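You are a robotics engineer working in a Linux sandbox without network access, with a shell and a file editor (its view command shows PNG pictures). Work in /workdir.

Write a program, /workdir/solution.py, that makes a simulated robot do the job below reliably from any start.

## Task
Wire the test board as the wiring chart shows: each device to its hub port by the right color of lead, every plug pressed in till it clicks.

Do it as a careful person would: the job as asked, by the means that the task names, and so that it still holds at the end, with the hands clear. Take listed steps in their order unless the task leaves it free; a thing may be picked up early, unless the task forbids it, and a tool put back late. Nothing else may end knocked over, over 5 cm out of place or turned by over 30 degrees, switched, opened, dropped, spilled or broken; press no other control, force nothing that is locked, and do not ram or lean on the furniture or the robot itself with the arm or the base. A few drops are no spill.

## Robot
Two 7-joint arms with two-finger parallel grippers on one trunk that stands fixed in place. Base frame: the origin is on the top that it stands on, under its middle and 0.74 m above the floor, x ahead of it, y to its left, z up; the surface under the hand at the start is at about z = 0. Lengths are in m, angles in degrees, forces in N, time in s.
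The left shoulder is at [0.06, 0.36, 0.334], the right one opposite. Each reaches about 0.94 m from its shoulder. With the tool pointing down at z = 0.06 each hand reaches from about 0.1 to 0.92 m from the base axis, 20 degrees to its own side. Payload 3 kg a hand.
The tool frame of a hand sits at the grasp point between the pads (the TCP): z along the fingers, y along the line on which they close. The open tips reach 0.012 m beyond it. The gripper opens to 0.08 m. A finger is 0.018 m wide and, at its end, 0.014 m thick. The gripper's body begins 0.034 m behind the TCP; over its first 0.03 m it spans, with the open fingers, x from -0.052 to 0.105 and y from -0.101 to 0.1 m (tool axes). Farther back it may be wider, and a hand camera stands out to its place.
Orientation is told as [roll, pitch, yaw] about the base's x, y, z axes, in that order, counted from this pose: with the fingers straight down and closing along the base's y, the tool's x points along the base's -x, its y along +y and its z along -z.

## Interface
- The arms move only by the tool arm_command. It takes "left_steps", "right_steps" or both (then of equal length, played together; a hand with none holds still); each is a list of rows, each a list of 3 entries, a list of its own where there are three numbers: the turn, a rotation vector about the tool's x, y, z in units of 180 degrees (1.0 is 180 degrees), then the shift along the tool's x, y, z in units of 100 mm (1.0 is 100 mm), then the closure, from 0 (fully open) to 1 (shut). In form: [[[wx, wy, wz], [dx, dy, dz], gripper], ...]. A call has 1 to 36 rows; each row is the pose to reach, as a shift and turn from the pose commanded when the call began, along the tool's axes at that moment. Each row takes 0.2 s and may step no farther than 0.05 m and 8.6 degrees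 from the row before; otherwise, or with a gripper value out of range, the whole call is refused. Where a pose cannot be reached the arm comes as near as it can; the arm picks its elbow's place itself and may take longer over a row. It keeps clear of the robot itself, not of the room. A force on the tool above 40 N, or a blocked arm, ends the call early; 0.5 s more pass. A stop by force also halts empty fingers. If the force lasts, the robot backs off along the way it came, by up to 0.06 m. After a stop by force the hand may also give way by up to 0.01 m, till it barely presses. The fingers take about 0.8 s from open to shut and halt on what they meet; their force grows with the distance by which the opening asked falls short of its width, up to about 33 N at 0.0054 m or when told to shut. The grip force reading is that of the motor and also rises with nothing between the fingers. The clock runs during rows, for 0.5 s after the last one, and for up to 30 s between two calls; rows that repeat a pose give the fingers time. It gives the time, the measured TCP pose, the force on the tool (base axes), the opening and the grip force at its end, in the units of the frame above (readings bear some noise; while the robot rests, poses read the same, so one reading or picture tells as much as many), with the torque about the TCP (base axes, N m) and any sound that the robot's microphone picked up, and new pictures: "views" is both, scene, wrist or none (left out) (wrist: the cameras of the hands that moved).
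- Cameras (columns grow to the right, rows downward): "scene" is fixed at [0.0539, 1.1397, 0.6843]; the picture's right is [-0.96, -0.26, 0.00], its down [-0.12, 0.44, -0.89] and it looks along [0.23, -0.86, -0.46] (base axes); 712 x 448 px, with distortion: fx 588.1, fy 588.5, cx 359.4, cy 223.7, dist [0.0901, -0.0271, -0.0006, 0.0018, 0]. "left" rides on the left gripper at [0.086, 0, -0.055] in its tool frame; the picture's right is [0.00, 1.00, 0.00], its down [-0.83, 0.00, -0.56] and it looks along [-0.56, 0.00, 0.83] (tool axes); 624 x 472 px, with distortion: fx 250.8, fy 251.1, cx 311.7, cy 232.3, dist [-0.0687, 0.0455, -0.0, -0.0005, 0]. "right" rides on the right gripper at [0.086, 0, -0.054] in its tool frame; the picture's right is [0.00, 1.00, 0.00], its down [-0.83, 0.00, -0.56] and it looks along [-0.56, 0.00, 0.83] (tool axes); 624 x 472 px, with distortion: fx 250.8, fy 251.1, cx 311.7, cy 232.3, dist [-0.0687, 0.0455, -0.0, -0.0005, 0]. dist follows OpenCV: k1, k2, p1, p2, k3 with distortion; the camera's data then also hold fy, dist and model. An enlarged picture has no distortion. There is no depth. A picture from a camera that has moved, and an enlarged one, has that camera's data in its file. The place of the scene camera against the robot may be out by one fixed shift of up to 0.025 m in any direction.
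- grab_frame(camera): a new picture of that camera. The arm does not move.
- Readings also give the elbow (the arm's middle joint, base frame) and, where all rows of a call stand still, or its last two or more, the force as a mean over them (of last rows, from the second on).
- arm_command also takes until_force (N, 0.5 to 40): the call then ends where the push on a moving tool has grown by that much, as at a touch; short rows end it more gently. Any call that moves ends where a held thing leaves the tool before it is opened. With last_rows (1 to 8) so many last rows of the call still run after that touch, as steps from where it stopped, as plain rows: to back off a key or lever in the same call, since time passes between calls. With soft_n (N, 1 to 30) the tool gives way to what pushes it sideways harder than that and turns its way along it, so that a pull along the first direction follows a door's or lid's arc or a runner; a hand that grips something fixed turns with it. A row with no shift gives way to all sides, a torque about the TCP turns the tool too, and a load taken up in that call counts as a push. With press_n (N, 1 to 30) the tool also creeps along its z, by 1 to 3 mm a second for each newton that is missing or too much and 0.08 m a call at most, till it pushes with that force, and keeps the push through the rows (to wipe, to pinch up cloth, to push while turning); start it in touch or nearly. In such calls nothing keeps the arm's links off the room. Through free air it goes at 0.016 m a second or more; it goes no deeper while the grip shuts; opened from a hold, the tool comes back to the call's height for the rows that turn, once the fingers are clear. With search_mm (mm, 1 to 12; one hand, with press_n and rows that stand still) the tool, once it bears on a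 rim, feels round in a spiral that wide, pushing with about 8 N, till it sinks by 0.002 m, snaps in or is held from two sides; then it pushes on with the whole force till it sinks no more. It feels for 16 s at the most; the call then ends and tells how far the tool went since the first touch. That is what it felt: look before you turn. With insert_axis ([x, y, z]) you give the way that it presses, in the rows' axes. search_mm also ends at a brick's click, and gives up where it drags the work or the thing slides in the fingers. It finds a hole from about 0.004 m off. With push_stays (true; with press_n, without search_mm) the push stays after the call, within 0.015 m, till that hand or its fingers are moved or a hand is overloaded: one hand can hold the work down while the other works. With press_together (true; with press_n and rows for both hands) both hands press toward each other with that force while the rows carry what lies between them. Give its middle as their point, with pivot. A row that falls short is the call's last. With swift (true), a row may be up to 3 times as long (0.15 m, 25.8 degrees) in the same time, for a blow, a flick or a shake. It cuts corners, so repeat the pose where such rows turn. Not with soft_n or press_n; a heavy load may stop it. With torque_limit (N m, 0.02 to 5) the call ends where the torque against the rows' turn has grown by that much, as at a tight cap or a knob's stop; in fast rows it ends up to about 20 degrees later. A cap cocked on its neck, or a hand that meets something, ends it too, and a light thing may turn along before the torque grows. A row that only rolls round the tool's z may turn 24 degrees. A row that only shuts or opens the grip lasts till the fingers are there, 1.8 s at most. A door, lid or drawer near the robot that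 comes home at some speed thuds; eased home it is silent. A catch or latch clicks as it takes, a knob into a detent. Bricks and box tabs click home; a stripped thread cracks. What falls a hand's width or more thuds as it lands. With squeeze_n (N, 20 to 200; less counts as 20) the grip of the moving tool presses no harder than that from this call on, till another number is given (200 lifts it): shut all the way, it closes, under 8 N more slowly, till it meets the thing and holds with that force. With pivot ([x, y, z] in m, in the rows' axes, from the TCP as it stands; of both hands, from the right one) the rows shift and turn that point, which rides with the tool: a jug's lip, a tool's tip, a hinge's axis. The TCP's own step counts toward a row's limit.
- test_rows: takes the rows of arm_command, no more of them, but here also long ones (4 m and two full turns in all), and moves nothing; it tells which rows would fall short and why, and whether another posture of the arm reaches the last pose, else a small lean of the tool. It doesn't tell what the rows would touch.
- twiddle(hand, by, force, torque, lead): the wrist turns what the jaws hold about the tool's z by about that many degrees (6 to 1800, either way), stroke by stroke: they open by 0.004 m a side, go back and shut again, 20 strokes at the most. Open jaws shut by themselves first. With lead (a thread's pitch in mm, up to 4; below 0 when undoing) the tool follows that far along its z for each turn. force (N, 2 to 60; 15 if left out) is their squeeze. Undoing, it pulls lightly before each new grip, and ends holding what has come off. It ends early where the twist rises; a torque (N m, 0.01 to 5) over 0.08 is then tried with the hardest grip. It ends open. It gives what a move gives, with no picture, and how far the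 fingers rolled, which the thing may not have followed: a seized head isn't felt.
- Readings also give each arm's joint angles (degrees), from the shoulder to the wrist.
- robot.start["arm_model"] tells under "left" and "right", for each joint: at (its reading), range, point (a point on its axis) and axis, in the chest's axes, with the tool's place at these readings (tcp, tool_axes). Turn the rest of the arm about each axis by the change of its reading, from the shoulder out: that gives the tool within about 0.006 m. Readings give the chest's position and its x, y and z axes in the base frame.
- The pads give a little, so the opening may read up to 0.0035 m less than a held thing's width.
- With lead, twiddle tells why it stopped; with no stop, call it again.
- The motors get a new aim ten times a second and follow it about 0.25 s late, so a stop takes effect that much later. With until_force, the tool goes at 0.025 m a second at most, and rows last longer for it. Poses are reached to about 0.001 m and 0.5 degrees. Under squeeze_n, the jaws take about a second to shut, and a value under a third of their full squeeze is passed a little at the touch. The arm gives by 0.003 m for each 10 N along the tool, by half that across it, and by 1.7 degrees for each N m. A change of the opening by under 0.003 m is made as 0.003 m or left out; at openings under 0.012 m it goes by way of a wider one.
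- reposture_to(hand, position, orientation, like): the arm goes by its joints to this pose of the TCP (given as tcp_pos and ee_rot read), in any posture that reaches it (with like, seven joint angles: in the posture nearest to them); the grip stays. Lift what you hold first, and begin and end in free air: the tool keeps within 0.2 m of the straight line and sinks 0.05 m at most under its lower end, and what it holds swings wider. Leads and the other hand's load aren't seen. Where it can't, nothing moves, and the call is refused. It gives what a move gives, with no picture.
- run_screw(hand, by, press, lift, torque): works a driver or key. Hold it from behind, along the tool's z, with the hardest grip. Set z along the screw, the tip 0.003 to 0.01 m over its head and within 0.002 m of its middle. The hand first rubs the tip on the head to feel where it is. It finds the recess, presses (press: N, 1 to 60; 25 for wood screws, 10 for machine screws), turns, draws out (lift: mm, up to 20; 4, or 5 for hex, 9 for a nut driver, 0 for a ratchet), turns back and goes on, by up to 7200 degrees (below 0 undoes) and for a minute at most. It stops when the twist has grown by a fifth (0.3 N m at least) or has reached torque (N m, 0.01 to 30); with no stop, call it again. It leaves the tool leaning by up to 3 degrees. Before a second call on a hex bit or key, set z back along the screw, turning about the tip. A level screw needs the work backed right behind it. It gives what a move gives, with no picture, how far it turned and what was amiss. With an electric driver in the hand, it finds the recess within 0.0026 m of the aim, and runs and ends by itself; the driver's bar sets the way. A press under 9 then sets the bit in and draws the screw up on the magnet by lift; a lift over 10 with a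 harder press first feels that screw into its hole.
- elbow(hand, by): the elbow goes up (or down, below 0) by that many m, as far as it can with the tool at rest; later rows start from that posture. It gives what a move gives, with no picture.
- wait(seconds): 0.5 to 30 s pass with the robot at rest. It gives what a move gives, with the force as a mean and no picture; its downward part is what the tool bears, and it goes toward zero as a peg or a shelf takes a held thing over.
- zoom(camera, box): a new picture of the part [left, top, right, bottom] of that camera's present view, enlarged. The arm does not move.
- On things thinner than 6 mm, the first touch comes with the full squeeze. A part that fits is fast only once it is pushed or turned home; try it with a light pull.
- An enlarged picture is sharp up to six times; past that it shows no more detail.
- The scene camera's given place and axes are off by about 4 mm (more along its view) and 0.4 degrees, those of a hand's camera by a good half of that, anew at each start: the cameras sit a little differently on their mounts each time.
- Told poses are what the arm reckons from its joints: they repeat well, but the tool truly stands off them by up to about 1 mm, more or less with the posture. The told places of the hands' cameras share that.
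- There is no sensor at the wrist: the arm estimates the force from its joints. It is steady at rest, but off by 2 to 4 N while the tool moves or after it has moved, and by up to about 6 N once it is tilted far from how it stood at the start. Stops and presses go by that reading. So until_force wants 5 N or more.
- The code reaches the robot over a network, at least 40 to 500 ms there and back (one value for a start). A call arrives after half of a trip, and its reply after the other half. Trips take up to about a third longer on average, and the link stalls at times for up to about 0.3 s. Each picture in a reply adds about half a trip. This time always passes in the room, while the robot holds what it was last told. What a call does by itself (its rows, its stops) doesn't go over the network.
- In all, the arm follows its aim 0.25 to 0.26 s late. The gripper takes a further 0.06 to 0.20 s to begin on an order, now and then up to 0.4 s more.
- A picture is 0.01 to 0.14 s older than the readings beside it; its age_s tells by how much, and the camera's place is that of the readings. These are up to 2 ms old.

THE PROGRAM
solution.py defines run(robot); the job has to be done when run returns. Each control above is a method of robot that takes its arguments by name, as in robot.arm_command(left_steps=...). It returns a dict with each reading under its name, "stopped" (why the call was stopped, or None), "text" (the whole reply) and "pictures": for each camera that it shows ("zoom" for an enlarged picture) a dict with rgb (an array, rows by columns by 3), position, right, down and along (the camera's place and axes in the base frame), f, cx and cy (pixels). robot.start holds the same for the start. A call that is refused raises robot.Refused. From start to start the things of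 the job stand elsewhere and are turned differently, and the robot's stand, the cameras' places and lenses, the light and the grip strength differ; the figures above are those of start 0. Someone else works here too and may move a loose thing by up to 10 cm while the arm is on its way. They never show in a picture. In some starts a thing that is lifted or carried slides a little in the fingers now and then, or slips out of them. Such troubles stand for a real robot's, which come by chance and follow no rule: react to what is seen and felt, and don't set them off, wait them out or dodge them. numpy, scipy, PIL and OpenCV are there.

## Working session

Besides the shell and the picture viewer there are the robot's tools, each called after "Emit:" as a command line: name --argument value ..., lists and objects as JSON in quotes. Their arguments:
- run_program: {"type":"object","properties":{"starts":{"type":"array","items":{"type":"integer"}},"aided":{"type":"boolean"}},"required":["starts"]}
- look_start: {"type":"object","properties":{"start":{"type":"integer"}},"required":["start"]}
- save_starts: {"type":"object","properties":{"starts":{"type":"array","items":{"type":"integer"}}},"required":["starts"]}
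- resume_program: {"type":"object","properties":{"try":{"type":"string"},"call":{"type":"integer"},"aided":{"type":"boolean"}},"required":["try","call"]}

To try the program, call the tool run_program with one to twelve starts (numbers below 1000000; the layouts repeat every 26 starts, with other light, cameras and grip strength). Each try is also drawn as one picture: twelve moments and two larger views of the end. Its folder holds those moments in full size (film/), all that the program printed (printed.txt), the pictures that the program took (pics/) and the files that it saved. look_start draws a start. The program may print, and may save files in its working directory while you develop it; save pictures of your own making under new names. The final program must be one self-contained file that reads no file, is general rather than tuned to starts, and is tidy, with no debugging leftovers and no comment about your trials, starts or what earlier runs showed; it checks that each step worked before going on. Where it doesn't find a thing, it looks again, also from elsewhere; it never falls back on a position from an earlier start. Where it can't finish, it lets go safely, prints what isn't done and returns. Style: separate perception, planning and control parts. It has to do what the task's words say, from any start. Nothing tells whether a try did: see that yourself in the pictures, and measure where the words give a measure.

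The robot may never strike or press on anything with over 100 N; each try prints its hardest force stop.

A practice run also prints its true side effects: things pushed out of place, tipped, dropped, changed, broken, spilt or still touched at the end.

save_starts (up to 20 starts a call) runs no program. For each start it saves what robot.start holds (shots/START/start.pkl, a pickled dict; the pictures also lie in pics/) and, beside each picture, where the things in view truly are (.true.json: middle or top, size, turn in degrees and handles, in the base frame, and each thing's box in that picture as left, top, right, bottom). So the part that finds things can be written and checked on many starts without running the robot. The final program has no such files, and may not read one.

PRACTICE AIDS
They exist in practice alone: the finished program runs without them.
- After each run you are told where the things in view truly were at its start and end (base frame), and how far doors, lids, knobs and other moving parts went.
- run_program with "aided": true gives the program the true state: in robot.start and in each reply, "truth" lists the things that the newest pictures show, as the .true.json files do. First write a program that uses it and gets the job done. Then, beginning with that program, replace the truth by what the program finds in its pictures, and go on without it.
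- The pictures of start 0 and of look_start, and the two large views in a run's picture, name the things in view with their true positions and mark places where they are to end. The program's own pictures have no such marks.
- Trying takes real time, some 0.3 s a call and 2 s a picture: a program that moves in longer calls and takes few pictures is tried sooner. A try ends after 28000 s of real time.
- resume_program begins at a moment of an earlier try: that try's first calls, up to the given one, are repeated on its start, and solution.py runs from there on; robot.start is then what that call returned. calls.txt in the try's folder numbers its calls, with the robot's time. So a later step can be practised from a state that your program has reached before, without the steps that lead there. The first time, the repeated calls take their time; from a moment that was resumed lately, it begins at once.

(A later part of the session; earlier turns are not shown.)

```bash
cd /workdir; cat src/c_perception.py
```

```text
# ======================================================================================
# Perception
# ======================================================================================

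class Picture:
    """A camera picture with its geometry.

    `mount` corrects the camera's told pose; `blockers` are balls that may block its view.
    """

    def __init__(self, data, gains=(1.0, 1.0, 1.0), mount=np.eye(4), blockers=np.zeros((0, 4))):
        self.blockers = blockers
        self.rgb = data["rgb"].astype(np.float32) * np.float32(gains)
        told = Rotation.from_matrix(np.column_stack([data["right"], data["down"], data["along"]]))
        self.told_pose = pose_of(told.as_matrix(), data["position"])
        self.pose = self.told_pose @ mount
        self.focal = np.array([data["f"], data.get("fy", data["f"])])
        self.centre = np.array([data["cx"], data["cy"]])
        self.distortion = np.array(data.get("dist", np.zeros(5)), float)
        self.size = np.array(self.rgb.shape[1::-1])

    @property
    def position(self):
        return self.pose[:3, 3]

    def seen_from(self, frame):
        """The same picture, with the camera's pose given in another frame."""
        picture = copy(self)
        picture.pose = np.linalg.inv(frame) @ self.pose
        return picture

    def project(self, points, pose=None):
        local = unplace(self.pose if pose is None else pose, points)
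        x, y = np.moveaxis(np.clip(local[..., :2] / np.maximum(local[..., 2:], 1e-3), -3, 3), -1, 0)
        k1, k2, p1, p2, k3 = self.distortion
        r2 = x * x + y * y
        radial = 1 + r2 * (k1 + r2 * (k2 + r2 * k3))
        return np.stack([x * radial + 2 * p1 * x * y + p2 * (r2 + 2 * x * x),
                         y * radial + 2 * p2 * x * y + p1 * (r2 + 2 * y * y)], -1) * self.focal + self.centre

    def shows(self, points, border=0):
        pixels = self.project(points)
        return np.all((pixels >= border) & (pixels <= self.size - 1 - border), axis=-1)

    def sees(self, points, border=15):
        """Whether points are in the picture, with nothing of the robot in front of them."""
        sight, centres = np.reshape(points, (-1, 3)) - self.position, self.blockers[:, :3] - self.position
        shares = np.clip(sight @ centres.T / np.sum(sight * sight, axis=1, keepdims=True), 0, 1)
        misses = np.linalg.norm(shares[..., None] * sight[:, None] - centres, axis=-1)
        return self.shows(points, border) & np.all(misses > self.blockers[:, 3], axis=1)

    def rays(self, pixels):
        matrix = np.array([[self.focal[0], 0, self.centre[0]], [0, self.focal[1], self.centre[1]], [0, 0, 1]])
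        ideal = cv2.undistortPoints(np.reshape(pixels, (-1, 1, 2)).astype(float), matrix, self.distortion)
        return unit(np.column_stack([ideal[:, 0], np.ones(len(ideal))])) @ self.pose[:3, :3].T

    def on_level(self, pixels, height):
        rays = self.rays(pixels)
        return self.position + rays * ((height - self.position[2]) / np.minimum(rays[:, 2:], -1e-3))

    def sample(self, image, points):
        """What a per-pixel image holds at a two-dimensional array of points in space."""
        pixels = self.project(points).astype(np.float32)
        return cv2.remap(image, pixels, None, cv2.INTER_LINEAR, borderValue=0)

    def without(self, image, outlines, margin=2):
        """The image with the convex bodies around these point sets blanked out."""
        image = image.copy()
        for points in outlines:
            shares = np.linspace(0, 1, 5)[:, None, None, None]
            edges = (shares * points[:, None] + (1 - shares) * points[None]).reshape(-1, 3)
            hull = cv2.convexHull(np.round(self.project(edges)).astype(np.int32))
            cv2.fillConvexPoly(image, hull, 0)
            cv2.polylines(image, [hull], True, 0, 2 * margin + 1)
        return image

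    def tint(self, hue, tolerance=20):
        """How strongly each pixel has this hue: its chroma, or 0 for another hue or for grey."""
        found, saturation, value = cv2.split(cv2.cvtColor(self.rgb, cv2.COLOR_RGB2HSV))
        off = np.abs((found - hue + 180) % 360 - 180)
        gate = np.clip((tolerance - off) / 5, 0, 1) * np.clip((saturation - 0.12) / 0.1, 0, 1)
        return (saturation * value * gate).astype(np.float32)

    def lead_tint(self, colour):
        return self.tint(LEAD_HUES[colour], 14 if colour in ("red", "yellow") else 23)


def level_grid(centre, half_size, step):
    """A level square of points; rows run along x and columns along y."""
    xs, ys = (np.arange(-round(half / step), round(half / step) + 1) * step for half in np.broadcast_to(half_size, 2))
    return np.stack(np.meshgrid(xs, ys, [0.0], indexing="ij"), -1)[:, :, 0] + centre


def blobs(mask, least_area):
    count, labels, stats, _ = cv2.connectedComponentsWithStats(mask.astype(np.uint8))
    return [labels == i for i in range(1, count) if stats[i, cv2.CC_STAT_AREA] >= least_area]


def opened(mask, width):
    disc = cv2.getStructuringElement(cv2.MORPH_ELLIPSE, (width, width))
    return cv2.morphologyEx(mask.astype(np.uint8), cv2.MORPH_OPEN, disc)


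def white_balance(picture):
    """Channel gains that make the bench top grey and give it a brightness of 80."""
    grid = level_grid([0.3, 0.0, 0.0], (0.2, 0.5), 0.01)
    colours = picture.sample(picture.rgb, grid)[picture.shows(grid, 2)]
    return 80 / np.maximum(np.median(colours, axis=0), 1)


def orange_bars(picture, height):
    """Long orange things, taken to lie at this height: middle, direction, length and width."""
    bars = []
    mask = cv2.morphologyEx(np.uint8(picture.tint(HUB_HUE, 12) > 70), cv2.MORPH_CLOSE, np.ones((5, 5)))
    for blob in blobs(opened(mask, 3), 150):
        outline = max(cv2.findContours(blob.astype(np.uint8), cv2.RETR_EXTERNAL, cv2.CHAIN_APPROX_NONE)[0], key=len)
        points = picture.on_level(outline, height)
        middle, (length, width), direction = cv2.minAreaRect(np.float32(points[:, :2] * 1000))
        if length < width:
            length, width, direction = width, length, direction + 90
        bars.append((np.append(np.array(middle) / 1000, height), direction, length / 1000, width / 1000))
    return bars


def find_board(picture):
    """The board's rough pose, from the orange hub and the teal sensor beside it."""
    teal = picture.tint(SENSOR_HUE, 18)
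    for middle, direction, length, width in orange_bars(picture, Board.FACE_HEIGHT):
        if abs(length - Board.HUB_SIZE[1]) > 0.03 or abs(width - Board.HUB_SIZE[0]) > 0.025:
            continue
        for yaw in (direction - 90, direction + 90):
            board = Board(middle + 0.0085 * heading(yaw), (yaw + 180) % 360 - 180)
            face = place(board.pose, level_grid([0.09, 0.0, 0.0], (0.03, 0.02), 0.004))
            if np.mean(picture.sample(teal, face) > 25) > 0.4:
                return board
    return None


def ring_response(picture, centre, reach, step):
    """How much like a socket's metal ring the picture looks, on a grid around centre."""
    rim = Board.RING_RADII[0] + 0.003
    radius = np.linalg.norm(level_grid(np.zeros(3), rim, step), axis=-1)
    grid = level_grid(centre, reach + rim, step)
    patch = picture.sample(picture.rgb, grid)
    response = 0
    for ring in Board.RING_RADII:
        offset = (radius - ring) / 0.0006
        kernel = offset * np.exp(-offset ** 2 / 2) / np.maximum(radius, step)
        kernel = np.where(kernel > 0, kernel / kernel[kernel > 0].sum(), -kernel / kernel[kernel < 0].sum())
        response = response + np.linalg.norm(cv2.filter2D(patch, -1, kernel.astype(np.float32)), axis=-1)
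    cut = len(radius) // 2
    return response[cut:-cut, cut:-cut], grid[cut:-cut, cut:-cut]


def find_rings(picture, board, reach=0.014):
    """The pixels of the sockets that the picture shows clearly, by their number on the board."""
    step, found = 0.0004, {}
    for hole, centre in enumerate(board.holes):
        if not picture.shows(centre, 20):
            continue
        response, grid = ring_response(picture, centre, reach, step)
        row, column = np.unravel_index(np.argmax(response), response.shape)
        if min(row, column) == 0 or max(row, column) == len(response) - 1 or response[row, column] < 60:
            continue
        point = grid[row, column].copy()
        for axis, (a, b, c) in enumerate((response[row - 1:row + 2, column], response[row, column - 1:column + 2])):
            point[axis] += step * (a - c) / (2 * (a - 2 * b + c) - 1e-9)
        found[hole] = picture.project(point)
    return found


def calibrate(sightings, board):
    """Fit the board's pose and one camera's mount to rings seen from several poses.

    Returns the board, the mount and the misses of the rings, in pixels.
    """
    def unpack(x):
        mount = pose_of(Rotation.from_rotvec(x[4:7]).as_matrix(), x[7:])
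        return Board(x[:3], np.degrees(x[3])), mount

    def misses(x):
        fitted, mount = unpack(x)
        return np.vstack([picture.project(fitted.holes[list(rings)], picture.told_pose @ mount) - list(rings.values())
                          for picture, rings in sightings])

    def residuals(x):
        errors = misses(x).ravel() / 0.4
        expected = np.r_[(x[2] - Board.FACE_HEIGHT) / 0.0005, x[4:7] / 0.004, x[7:] / 0.002]
        return np.r_[errors / (1 + (errors / 2) ** 2) ** 0.375, expected]

    start = np.r_[board.pose[:3, 3], np.radians(board.yaw), np.zeros(6)]
    x = least_squares(residuals, start, x_scale=0.001).x
    return (*unpack(x), np.linalg.norm(misses(x), axis=1))


def find_chart(picture):
    """The chart's pose, from the hub that is drawn on it."""
    (y0, z0), (y1, z1) = Chart.BAR
    orange = cv2.GaussianBlur(np.clip(picture.tint(HUB_HUE, 12) / 80, 0, 1), (0, 0), 1.0)
    face = np.stack(np.meshgrid(np.arange(y0 - 0.02, y1 + 0.02, 0.003), np.arange(z0 - 0.012, z1 + 0.012, 0.002)), -1)
    inside = np.all((face > [y0, z0]) & (face < [y1, z1]), axis=-1)

    def mismatch(x):
        return (picture.sample(orange, Chart(*x).on_face(face).reshape(*inside.shape, 3)) - inside).ravel()

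    for middle, direction, length, _ in orange_bars(picture, (z0 + z1) / 2):
        if abs(length - (y1 - y0)) > 0.04:
            continue
        yaw = direction + 90 if heading(direction + 90) @ (middle - picture.position) > 0 else direction - 90
        x = np.append((middle - Chart(0, 0, yaw).on_face([0, (z0 + z1) / 2])[0])[:2], yaw)
        for _ in range(8):
            steps = np.diag([0.001, 0.001, 0.3])
            slopes = np.column_stack([(mismatch(x + step) - mismatch(x - step)) / 2 for step in steps])
            x = x - steps @ np.clip(np.linalg.lstsq(slopes, mismatch(x), rcond=None)[0], -4, 4)
        if np.mean(mismatch(x) ** 2) < 0.2:
            return Chart(*x)
    return None


def read_chart(picture, chart):
    """The wires that the chart asks for: each colour has one dot on a device and one on a port."""
    spot = np.array(list(product((-0.002, 0.0, 0.002), repeat=2)))
    tints = [picture.lead_tint(colour) for colour in LEAD_HUES]
    places = []
    for dots in (Chart.DEVICE_DOTS, Chart.PORT_DOTS):
        points = np.array([chart.on_face(spot + dot) for dot in dots])
        strength = np.array([np.minimum(picture.sample(tint, points), 50).mean(axis=1) for tint in tints])
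        colours, chosen = linear_sum_assignment(-strength)
        if strength[colours, chosen].min() < 20:
            return None
        places.append(chosen)
    return [Wire(colour, int(device), int(port)) for colour, device, port in zip(LEAD_HUES, *places)]


def find_bins(picture, hidden):
    """Points on the rims of the parts bins: red things that are far bigger than a plug."""
    grid = level_grid([0.4, 0.0, 0.06], (0.4, 0.7), 0.002)
    red = picture.sample(picture.without(picture.lead_tint("red"), hidden), grid) > 40
    rims = np.vstack([np.zeros((0, 3))] + [grid[blob] for blob in blobs(opened(red, 5), 300)])
    return np.unique(np.round(rims / 0.02), axis=0) * 0.02


def plug_template(yaw, step):
    """A plug seen from above, for matching: coloured body and boot, none of it on nut and pin."""
    grid = level_grid(np.zeros(3), 0.034, step)
    behind, aside = BODY_MIDDLE - grid @ heading(yaw), np.abs(grid @ heading(yaw + 90))
    radius = np.interp(behind, [0.0195, 0.02, 0.0395, 0.043, 0.053, 0.062, 0.0625],
                       [-1, 0.007, 0.007, 0.0045, 0.003, 0.0015, -1])
    body = aside < radius
    around = (aside > np.maximum(radius, -0.003) + 0.002) & (aside < 0.014) & (behind > 0.008) & (behind < 0.056)
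    return ((body * 1.0 - around * 0.7) / body.sum()).astype(np.float32)


def spot_plugs(picture, tint, centre, half_size, height=PLUG_RADIUS):
    """Plug-shaped patches in a tint image, taken to lie level at this height; the best first."""
    step, reach = 0.001, 50
    grid = level_grid([centre[0], centre[1], height], np.add(half_size, reach * step), step)
    top = np.clip(picture.sample(tint, grid) / 45 - 0.3, 0, 1)
    yaws = np.arange(0, 360, 15)
    templates = [plug_template(yaw, step) for yaw in yaws]
    found = []
    for blob in blobs(opened(top > 0.6, 9), 60):
        cells = np.argwhere(blob)
        if len(cells) > 2500:
            continue
        window = tuple(slice(max(low - reach, 0), high + reach) for low, high in zip(cells.min(0), cells.max(0)))
        scores = np.array([cv2.filter2D(top[window], -1, template) for template in templates]) * blob[window]
        while scores.max() > 0.45:
            k, row, column = np.unravel_index(np.argmax(scores), scores.shape)
            middle = grid[window][row, column]
            found.append(Plug(middle + BODY_MIDDLE * heading(yaws[k]), heading(yaws[k]), float(scores.max())))
            scores[:, np.linalg.norm(grid[window] - middle, axis=-1) < 0.014] = 0
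    return sorted(found, key=lambda plug: -plug.match)


def plug_outlines(picture, plug):
    """The outline of each part of a plug in the picture, the farthest part first."""
    side = axes_from(plug.axis, picture.position - plug.middle + 1e-6)
    angles = np.linspace(0, 2 * np.pi, 16, endpoint=False)
    circle = np.column_stack([np.cos(angles), np.sin(angles)]) @ side[:, :2].T * 1.01
    camera = (plug.tip - picture.position) @ plug.axis
    outlines = []
    for front, back, front_radius, back_radius, coloured in sorted(
            PLUG_PARTS, key=lambda part: -max(part[0] - camera, camera - part[1])):
        pixels = picture.project(np.vstack([plug.at(front) + front_radius * circle, plug.at(back) + back_radius * circle]))
        outlines.append((pixels[cv2.convexHull(np.float32(pixels), returnPoints=False)[:, 0]], coloured))
    return outlines


def depth_inside(outline, pixels):
    """How far pixels lie inside a convex outline; negative outside."""
    edges = np.roll(outline, -1, axis=0) - outline
    inward = unit(edges[:, ::-1] * [-1, 1])
    return np.min(pixels @ inward.T - np.sum(outline * inward, axis=1), axis=1)


def plug_cover(picture, plug, pixels, blur):
    """The share of each pixel that the plug's coloured part would fill."""
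    inside = np.full(len(pixels), -np.inf)
    for outline, coloured in plug_outlines(picture, plug):
        depth = depth_inside(outline, pixels)
        inside = np.maximum(inside, depth) if coloured else np.minimum(inside, -depth)
    return 0.5 + 0.5 * np.tanh(0.8 * inside / blur)


def plug_evidence(picture, tint, plug, blur_width):
    """Pixels around a plug's expected place, how coloured they are, and the blur in pixels."""
    scale = picture.focal[0] / unplace(picture.pose, plug.middle)[2]
    blur, margin = max(blur_width * scale, 0.7), (0.003 + 2 * blur_width) * scale
    ends = picture.project(plug.at(np.array([0.014, 0.050])))
    pad = PLUG_RADIUS * scale * 1.3 + margin
    low, high = np.maximum(ends.min(0) - pad, 0), np.minimum(ends.max(0) + pad, picture.size - 1)
    stride = max(int(0.0007 * scale), 1)
    pixels = np.mgrid[int(low[0]):int(high[0]):stride, int(low[1]):int(high[1]):stride].reshape(2, -1).T
    if len(pixels) < 50:
        return None
    ahead = Plug(plug.tip + 0.002 * plug.axis, plug.axis)
    near = np.max([depth_inside(outline, pixels) for outline, _ in plug_outlines(picture, ahead)], axis=0) > -margin
    cable = unit(ends[1] - ends[0])
    pixels = pixels[near & ((pixels - ends[1]) @ cable < margin + PLUG_RADIUS * scale * abs(
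        unit(plug.middle - picture.position) @ plug.axis))]
    inside = plug_cover(picture, plug, pixels, blur) > 0.6
    if inside.sum() < 10:
        return None
    level = max(np.percentile(tint[pixels[inside, 1], pixels[inside, 0]], 60), 25)
    share = cv2.GaussianBlur(np.clip(tint / (0.7 * level), 0, 1), (0, 0), max(blur * blur - 0.5, 0.01) ** 0.5)
    return pixels, share[pixels[:, 1], pixels[:, 0]], blur


def fit_plug(views, guess, side, spread, anchor=None):
    """Fit a plug's pose to (picture, tint) pairs.

    The pose is expected to differ from `anchor` (or the guess) by about `spread`: shifts along
    `side`, across it and along the plug, then tilts toward `side` and across it.
    """
    anchor = anchor or guess
    frame = axes_from(anchor.axis, side)
    sizes = np.array([0.001, 0.001, 0.001, 3.0, 3.0])
    spread = np.asarray(spread, float) / sizes

    def plug_at(x):
        axis = unit(frame @ np.append(np.radians(x[3:] * sizes[3:]), 1))
        return Plug(anchor.middle + frame @ (x[:3] * sizes[:3]) + BODY_MIDDLE * axis, axis)

    def errors(x, evidence):
        plug = plug_at(x)
        return [plug_cover(picture, plug, pixels, blur) - share for picture, (pixels, share, blur) in evidence]

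    lean = guess.axis @ frame
    x = np.r_[(guess.middle - anchor.middle) @ frame, np.degrees(lean[:2] / max(lean[2], 0.3))] / sizes
    for blur_width, rounds in ((0.002, 4), (0.001, 3), (0.0005, 4)):
        evidence = [(picture, plug_evidence(picture, tint, plug_at(x), blur_width)) for picture, tint in views]
        if any(seen is None for _, seen in evidence):
            return Plug(guess.tip, guess.axis, 0.0)
        for _ in range(rounds):
            now = errors(x, evidence)
            weights = np.concatenate([np.sqrt(3000 / len(e) / (1 + (e / 0.35) ** 2)) for e in now])
            now = np.concatenate(now)
            slopes = np.column_stack([(np.concatenate(errors(x + 0.1 * e, evidence)) - now) / 0.1 for e in np.eye(5)])
            system = np.vstack([slopes * weights[:, None], np.diag(1 / spread), 0.3 * np.eye(5)])
            target = np.r_[now * weights, x / spread, np.zeros(5)]
            x = x - np.clip(np.linalg.lstsq(system, target, rcond=None)[0], -3, 3)
    plug = plug_at(x)
    overlaps = []
    for picture, (pixels, share, blur) in evidence:
        cover = plug_cover(picture, plug, pixels, blur)
        overlaps.append(np.minimum(cover, share).sum() / np.maximum(cover, share).sum())
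    plug.match = float(min(overlaps))
    return plug


def cable_points(picture, tint, centre, half_size, plugs):
    """Places on the table where a lead of this tint lies, apart from the given plugs."""
    tint = picture.without(tint, [plug.outline() for plug in plugs])
    grid = level_grid([centre[0], centre[1], CABLE_RADIUS], half_size, 0.001)
    points = grid[picture.sample(tint, grid) > 22]
    return flat(np.unique(np.round(points / 0.004), axis=0) * 0.004) + CABLE_RADIUS * UP


def between_pads(plug, grip):
    """A plug in tool axes, once the closing fingers have centred it at `grip` behind its tip."""
    axis = unit(plug.axis * [1, 0, 1])
    return Plug(plug.at(grip) * [1, 0, 1] + grip * axis, axis)


def fit_held_plug(pictures, colour, expected, tool):
    """Fit a plug between the pads: it may have slid and turned in the plane between them."""
    views = [(picture, picture.lead_tint(colour)) for picture in pictures]
    side = np.cross(tool[:3, 1], expected.axis)
    best = expected
    for pitch, slide in product((0, -25, 25), (0.0, -0.008, 0.008)):
        moved = pose_of(turn(tool[:3, 1], pitch), tool[:3, 3] + slide * expected.axis) @ pose_of(np.eye(3), -tool[:3, 3])
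        plug = fit_plug(views, expected.placed(moved), side, (0.002, 0.0003, 0.002, 6, 0.5), expected)
        best = plug if best is expected or plug.match > best.match + 0.02 else best
        if best.match > 0.8:
            break
    if len(pictures) == 1:  # one picture tells little about the distance from the camera
        ray = unit(best.middle - pictures[0].position)
        best = Plug(best.tip - ray * ((best.middle - expected.middle) @ ray), best.axis, best.match)
    return best


def find_hanging_plug(picture, colour, nut, facing):
    """A plug that hangs with its nut near this point, seen by a hand whose fingers point along `facing`."""
    tint, wall = picture.lead_tint(colour), pose_of(axes_from(-facing, -UP), nut)
    fits = []
    for depth in (0.0, 0.025, -0.025):
        for spot in spot_plugs(picture.seen_from(wall), tint, np.zeros(3), 0.06, depth)[:2]:
            if spot.axis[0] > 0.8:
                fits.append(fit_plug([(picture, tint)], spot.placed(wall), facing, (0.02, 0.02, 0.02, 3, 8),
                                     Plug(nut - NUT_GRIP * UP, -UP)))
        if any(plug.match > 0.75 for plug in fits):
            break
    return max((plug for plug in fits if plug.match > 0.7), key=lambda plug: plug.match, default=None)


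def lead_image(bench, picture, colour):
    """The tint of a lead's colour, without the other things that have it too."""
    alike = {"red": (Board.KNOBS[0], Board.KNOBS[2]), "yellow": (Board.HUB, Board.DEVICES[0], Board.KNOBS[1], Board.KNOBS[3])}
    hidden = bench.board.outlines(alike.get(colour, ())) + [bench.chart.outline()]
    hidden += [bench.seated_plug(hole).outline() for hole in bench.seated if bench.seated[hole] == colour]
    return picture.without(picture.lead_tint(colour), hidden)


def resting_plug(bench, picture, plug):
    """The same patch of the picture, taken as a plug that lies on whatever is under it."""
    for height in (Board.FACE_HEIGHT, Board.FACE_HEIGHT + Board.PLATE[1][2], 0.0):
        middle = picture.on_level(picture.project(plug.middle), height + PLUG_RADIUS)[0]
        if bench.height_under(middle) > height - 0.001:
            return Plug(middle + BODY_MIDDLE * plug.axis, plug.axis)


def note_leads(bench, picture, centre, half_size):
    """Bring what is known of the loose plugs and cables up to date, in a square around centre."""
    def out_of_sight(points):
        return ~picture.sees(points) | (np.abs(np.reshape(points, (-1, 3)) - centre)[:, :2].max(axis=1) > half_size)

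    def is_new(plug, known):
        return all(np.linalg.norm(other.at(np.linspace(0, 0.07, 15)) - plug.middle, axis=1).min() > 0.011 for other in known)

    for colour in LEAD_HUES:
        count = 2 - list(bench.seated.values()).count(colour)
        if count == 0:
            continue
        tint, plugs = lead_image(bench, picture, colour), []
        for spot in spot_plugs(picture, tint, centre, half_size):
            if len(plugs) < count and spot.match > 0.55 and bench.has_room_for(spot.middle) and is_new(spot, plugs):
                plug = fit_plug([(picture, tint)], resting_plug(bench, picture, spot), UP, (0.0002, 0.01, 0.01, 0.5, 20))
                if plug.match > 0.62 and picture.sees(plug.middle)[0] and is_new(plug, plugs):
                    plugs.append(plug)
        unseen = [plug for plug in bench.loose[colour] if out_of_sight(plug.middle)[0] and is_new(plug, plugs)]
        bench.loose[colour] = (plugs + unseen)[:count]
        cable = cable_points(picture, tint, centre, half_size, bench.loose[colour])
        bench.cables[colour] = np.vstack([cable[bench.has_room_for(cable)], bench.cables[colour][out_of_sight(bench.cables[colour])]])


def note_bins(bench, picture):
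    rims = find_bins(picture, bench.board.outlines(Board.KNOBS) + [bench.chart.outline()])
    bench.bins = np.unique(np.vstack([bench.bins, rims]), axis=0)
```

```bash
cd /workdir; cat src/d_planning.py
```

```text
# ======================================================================================
# Planning: the arms' kinematics, what is in the way, and the choice of poses and routes
# ======================================================================================

class Arm:
    """One arm's kinematics, and its shape as balls (x, y, z, radius).  The left arm mirrors the right one."""

    # Per joint (modified Denavit-Hartenberg): length, offset, twist.
    LINKS = ((0, 0.333, 0), (0, 0, -90), (0, 0.316, 90), (0.0825, 0, 90), (-0.0825, 0.384, -90), (0, 0, 90), (0.088, 0, 90))
    FOOT = np.array([[0, 0, 0.02, 0.078], [0, 0, 0.09, 0.07], [0, 0, 0.16, 0.062], [0, 0, 0.23, 0.062],
                     [-0.07, 0.03, 0.03, 0.075], [-0.07, -0.03, 0.03, 0.075]])
    # Per ball: the frame that it rides on (7 is the tool's), its place there and its radius.
    UPPER_ARM = ((0, 0, -0.07, 0, 0.06), (0, 0, 0, 0, 0.065), (1, 0, 0, 0.07, 0.06), (1, 0, -0.1, 0, 0.06),
                 (1, 0, -0.17, 0, 0.06), (2, 0, 0, -0.08, 0.06), (2, 0.08, 0.05, 0, 0.06), (3, 0, 0, 0.05, 0.06))
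    FOREARM = ((3, -0.08, 0.08, 0, 0.06), (4, 0, 0, -0.23, 0.06), (4, 0, 0.05, -0.17, 0.05), (4, 0, 0.085, -0.09, 0.035))
    WRIST = ((4, 0, 0.075, 0, 0.055), (5, 0, 0, 0.005, 0.055), (5, 0.088, 0.03, 0, 0.05), (5, 0.088, -0.02, 0, 0.05),
             (6, 0, 0, 0.075, 0.048), (6, 0.05, 0.05, 0.085, 0.028))
    HAND = (tuple((7, 0, y, z, 0.029) for y in np.linspace(-0.076, 0.076, 6) for z in (-0.061, -0.08))
            + ((7, -0.036, 0, -0.05, 0.019), (7, -0.036, 0, -0.072, 0.019), (7, 0.05, 0, -0.095, 0.017),
               (7, 0.093, 0, -0.065, 0.019)))
    SHAPE = np.array(UPPER_ARM + FOREARM + WRIST + HAND)
    NEAR_SHOULDER, FROM_WRIST = len(UPPER_ARM), len(UPPER_ARM + FOREARM)

    def __init__(self, hand, start):
        model = start["arm_model"][hand]
        mirror = 1 if hand == "right" else -1
        self.signs = np.array([mirror, 1, mirror, -1, mirror, -1, mirror])
        self.zeros = np.array([0, 0, 0, 0, 0, 180, 45 * mirror])
        self.low, self.high = np.array(model["range"], float).T
        self.base = np.add(start["chest position"], model["point"][0]) - self.LINKS[0][1] * UP
        self.flange = pose_of(turn(UP, 180 - 45 * mirror), 0.207 * UP)
        self.foot = self.FOOT + np.append(self.base, 0)
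        self.centres = self.SHAPE[:, 1:4] * np.where(np.isin(self.SHAPE[:, :1], (1, 3, 5)), [1, 1, mirror], [1, mirror, 1])

    def frames(self, joints):
        """The frames of the seven joints and of the tool, for each row of joint angles."""
        angles = np.radians(np.atleast_2d(joints) * self.signs + self.zeros)
        frame, frames = pose_of(np.eye(3), self.base), []
        for (length, offset, twist), cos, sin in zip(self.LINKS, np.cos(angles).T, np.sin(angles).T):
            spin = np.tile(np.eye(4), (len(angles), 1, 1))
            spin[:, 0, 0], spin[:, 0, 1], spin[:, 1, 0], spin[:, 1, 1], spin[:, 2, 3] = cos, -sin, sin, cos, offset
            cos, sin = np.cos(np.radians(twist)), np.sin(np.radians(twist))
            frame = frame @ np.array([[1, 0, 0, length], [0, cos, -sin, 0], [0, sin, cos, 0], [0, 0, 0, 1]]) @ spin
            frames.append(frame)
        return np.stack(frames + [frame @ self.flange], axis=1)

    def tool(self, joints):
        poses = self.frames(joints)[:, 7]
        return poses if np.ndim(joints) == 2 else poses[0]

    def balls(self, joints):
        frames = self.frames(joints)[:, self.SHAPE[:, 0].astype(int)]
        centres = np.einsum("nkij,kj->nki", frames[..., :3, :3], self.centres) + frames[..., :3, 3]
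        return np.concatenate([centres, np.broadcast_to(self.SHAPE[:, 4:], (*centres.shape[:2], 1))], axis=-1)

    def sweep(self, start, goal, stride=0.025, degrees=6):
        """The tool's poses, a stride apart, while the joints go evenly from start to goal."""
        poses = self.tool(np.linspace(start, goal, 11))
        steps = [pose_step(a, b) for a, b in zip(poses, poses[1:])]
        most = max(max(np.degrees(np.linalg.norm(spin)) / degrees, np.linalg.norm(shift) / stride) for spin, shift in steps)
        return self.tool(np.linspace(start, goal, int(10 * most) + 2))[1:]

    def solve(self, poses, seeds, rounds=25):
        """Joint angles for tool poses, with joint 3 kept as in the seed; and which are reached."""
        joints, free = np.array(seeds, float), [0, 1, 3, 4, 5, 6]
        for _ in range(rounds):
            frames = self.frames(joints)
            tool = frames[:, 7]
            spin = Rotation.from_matrix(poses[:, :3, :3] @ tool[:, :3, :3].swapaxes(1, 2)).as_rotvec()
            error = np.hstack([poses[:, :3, 3] - tool[:, :3, 3], 0.3 * spin])
            axes = frames[:, free][..., :3, 2] * self.signs[free, None]
            levers = tool[:, None, :3, 3] - frames[:, free][..., :3, 3]
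            slopes = np.concatenate([np.cross(axes, levers), 0.3 * axes], axis=2)
            step = np.linalg.solve(slopes @ slopes.swapaxes(1, 2) + 1e-4 * np.eye(6), slopes @ error[..., None])[..., 0]
            joints[:, free] += np.degrees(step) / np.maximum(np.abs(step).max(axis=1, keepdims=True) / 0.4, 1)
            joints = np.clip(joints, self.low + 3, self.high - 3)
        return joints, np.linalg.norm(error, axis=1) < 0.0005

    def postures(self, poses, swivels=(0,)):
        """Elbow-up postures that reach the poses: the index of each one's pose, and its joints."""
        index, swivel, wrap = (grid.ravel() for grid in np.meshgrid(np.arange(len(poses)), swivels, (-90, 90)))
        poses = np.asarray(poses)[index]
        outward = poses[:, :3, 3] - 0.2 * poses[:, :3, 2] - self.base
        seeds = np.tile([0.0, 10, 0, 120, 0, 50, 0], (len(index), 1))
        seeds[:, 0] = self.signs[0] * np.degrees(np.arctan2(outward[:, 1], outward[:, 0])) - swivel
        seeds[:, 2] = swivel
        twist = Rotation.from_matrix(self.tool(seeds)[:, :3, :3].swapaxes(1, 2) @ poses[:, :3, :3]).as_quat()
        roll = self.signs[6] * 2 * np.degrees(np.arctan2(twist[:, 2], twist[:, 3]))
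        middle = (self.low[6] + self.high[6]) / 2 + wrap / 3
        seeds[:, 6] = np.clip((roll - middle + 180) % 360 - 180 + middle, self.low[6] + 5, self.high[6] - 5)
        _, distinct = np.unique(np.column_stack([index, np.round(seeds)]), axis=0, return_index=True)
        joints, reached = self.solve(poses[distinct], seeds[distinct])
        return index[distinct][reached], joints[reached]

    def strain(self, joints):
        """A cost that grows near the joints' limits and with a folded or stretched arm."""
        room = np.minimum(joints - self.low, self.high - joints)
        elbow, wrist = joints[..., 3], joints[..., 5]
        return (np.sum(np.maximum(1 - room / 22, 0) ** 2, axis=-1) * 3 + np.maximum((elbow - 148) / 10, 0) ** 2
                + np.maximum((50 - elbow) / 20, 0) ** 2 + np.maximum((15 - wrist) / 12, 0) ** 2
                + np.abs(joints[..., 2]) / 100 + (joints[..., 4] / 130) ** 2)


def finger_balls(opening):
    return np.array([[0, side * (opening / 2 + out), z, radius] for side in (-1, 1) for out, z, radius in
                     ((0.007, 0.003, 0.009), (0.009, -0.010, 0.0105), (0.012, -0.024, 0.0125))])


def carried(poses, shape):
    """Balls given in tool axes, for each of the tool's poses."""
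    centres = shape[:, :3] @ poses[:, :3, :3].swapaxes(1, 2) + poses[:, None, :3, 3]
    return np.concatenate([centres, np.broadcast_to(shape[:, 3:], (len(poses), len(shape), 1))], axis=-1)


def gap_between(a, b):
    """The least distance between two sets of balls."""
    if a.shape[-2] == 0 or b.shape[-2] == 0:
        return np.full(a.shape[:-2], np.inf)
    p, q = a[..., :3], b[..., :3]
    squares = np.sum(p * p, -1)[..., None] + np.sum(q * q, -1)[..., None, :] - 2 * p @ q.swapaxes(-1, -2)
    return np.min(np.sqrt(np.maximum(squares, 0)) - a[..., 3:] - b[..., None, :, 3], axis=(-1, -2))


def box_distance(points, boxes):
    low, high = np.moveaxis(np.array(boxes), 1, 0)
    outside = np.maximum(low - points[..., None, :], points[..., None, :] - high)
    return np.min(np.linalg.norm(np.maximum(outside, 0), axis=-1) + np.minimum(outside.max(axis=-1), 0), axis=-1)


class Bench:
    """What is known of the bench and of the things on it."""

    WALL = 0.77
    TOP = ((-0.05, -0.62), (0.74, 0.62))
    POST = np.array([[0.03, 0, 0.02, 0.052], [0.03, 0, 0.1, 0.05], [0.02, 0, 0.19, 0.04], [0.0, 0, 0.27, 0.04],
                     [-0.03, 0, 0.35, 0.04], [-0.05, 0, 0.43, 0.04], [-0.07, 0, 0.51, 0.04]])

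    def __init__(self):
        self.board = None
        self.chart = None
        self.bins = np.zeros((0, 3))
        self.seated = {}  # hole -> colour
        self.loose = {colour: [] for colour in LEAD_HUES}
        self.cables = {colour: np.zeros((0, 3)) for colour in LEAD_HUES}

    def seated_plug(self, hole):
        return Plug(self.board.holes[hole] - PIN_LENGTH * UP, -UP)

    def cable_exit(self, hole):
        return self.seated_plug(hole).at(PLUG_LENGTH)

    def has_room_for(self, points):
        """Whether points lie over the bench top, and not where the bins stand."""
        on_top = np.all((points[..., :2] > self.TOP[0]) & (points[..., :2] < self.TOP[1]), axis=-1)
        return on_top & (gap_between(balls(flat(points), 0)[:, None], balls(flat(self.bins), 0)) > 0.02).reshape(on_top.shape)

    def height_under(self, points):
        """The height of the table, or of the board, under each of the points."""
        local = unplace(self.board.pose, points)[..., None, :2]
        low, high = np.moveaxis(np.array((Board.PLATE, Board.HUB) + Board.DEVICES), 1, 0)
        over = np.all((local >= low[:, :2]) & (local <= high[:, :2]), axis=-1)
        return np.max(over * (high[:, 2] + Board.FACE_HEIGHT), axis=-1)

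    def arches(self):
        """Balls around where the cables of finished leads stand."""
        ends = [[self.cable_exit(hole) for hole in self.seated if self.seated[hole] == colour] for colour in LEAD_HUES]
        tops = [a + share * (b - a) + 0.07 * UP for a, b in (pair for pair in ends if len(pair) == 2)
                for share in (0.1, 0.5, 0.9)]
        return balls(tops, 0.04)

    def clearance(self, shape):
        """The least distance from each set of balls to anything firm, the table aside."""
        points, radii = shape[..., :3], shape[..., 3]
        distances = [self.WALL - points[..., 0]]
        if self.board is not None:
            boxes = (Board.PLATE, Board.HUB) + Board.DEVICES + Board.KNOBS
            distances.append(box_distance(unplace(self.board.pose, points), boxes))
        if self.chart is not None:
            x, y, z = np.moveaxis(unplace(self.chart.pose, points), -1, 0)
            outside = np.stack([(Chart.LEAN * z - Chart.HALF_DEPTH - x) / np.hypot(1, Chart.LEAN),
                                np.abs(y) - Chart.HALF_WIDTH, z - Chart.HEIGHT])
            distances.append(np.maximum(outside.max(axis=0), np.linalg.norm(np.maximum(outside[:2], 0), axis=0) - 1e-3))
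        firm = np.vstack([self.POST, balls(self.bins, 0.025)] + [self.seated_plug(hole).balls() for hole in self.seated])
        return np.minimum(np.min(np.min(distances, axis=0) - radii, axis=-1), gap_between(shape, firm))
```

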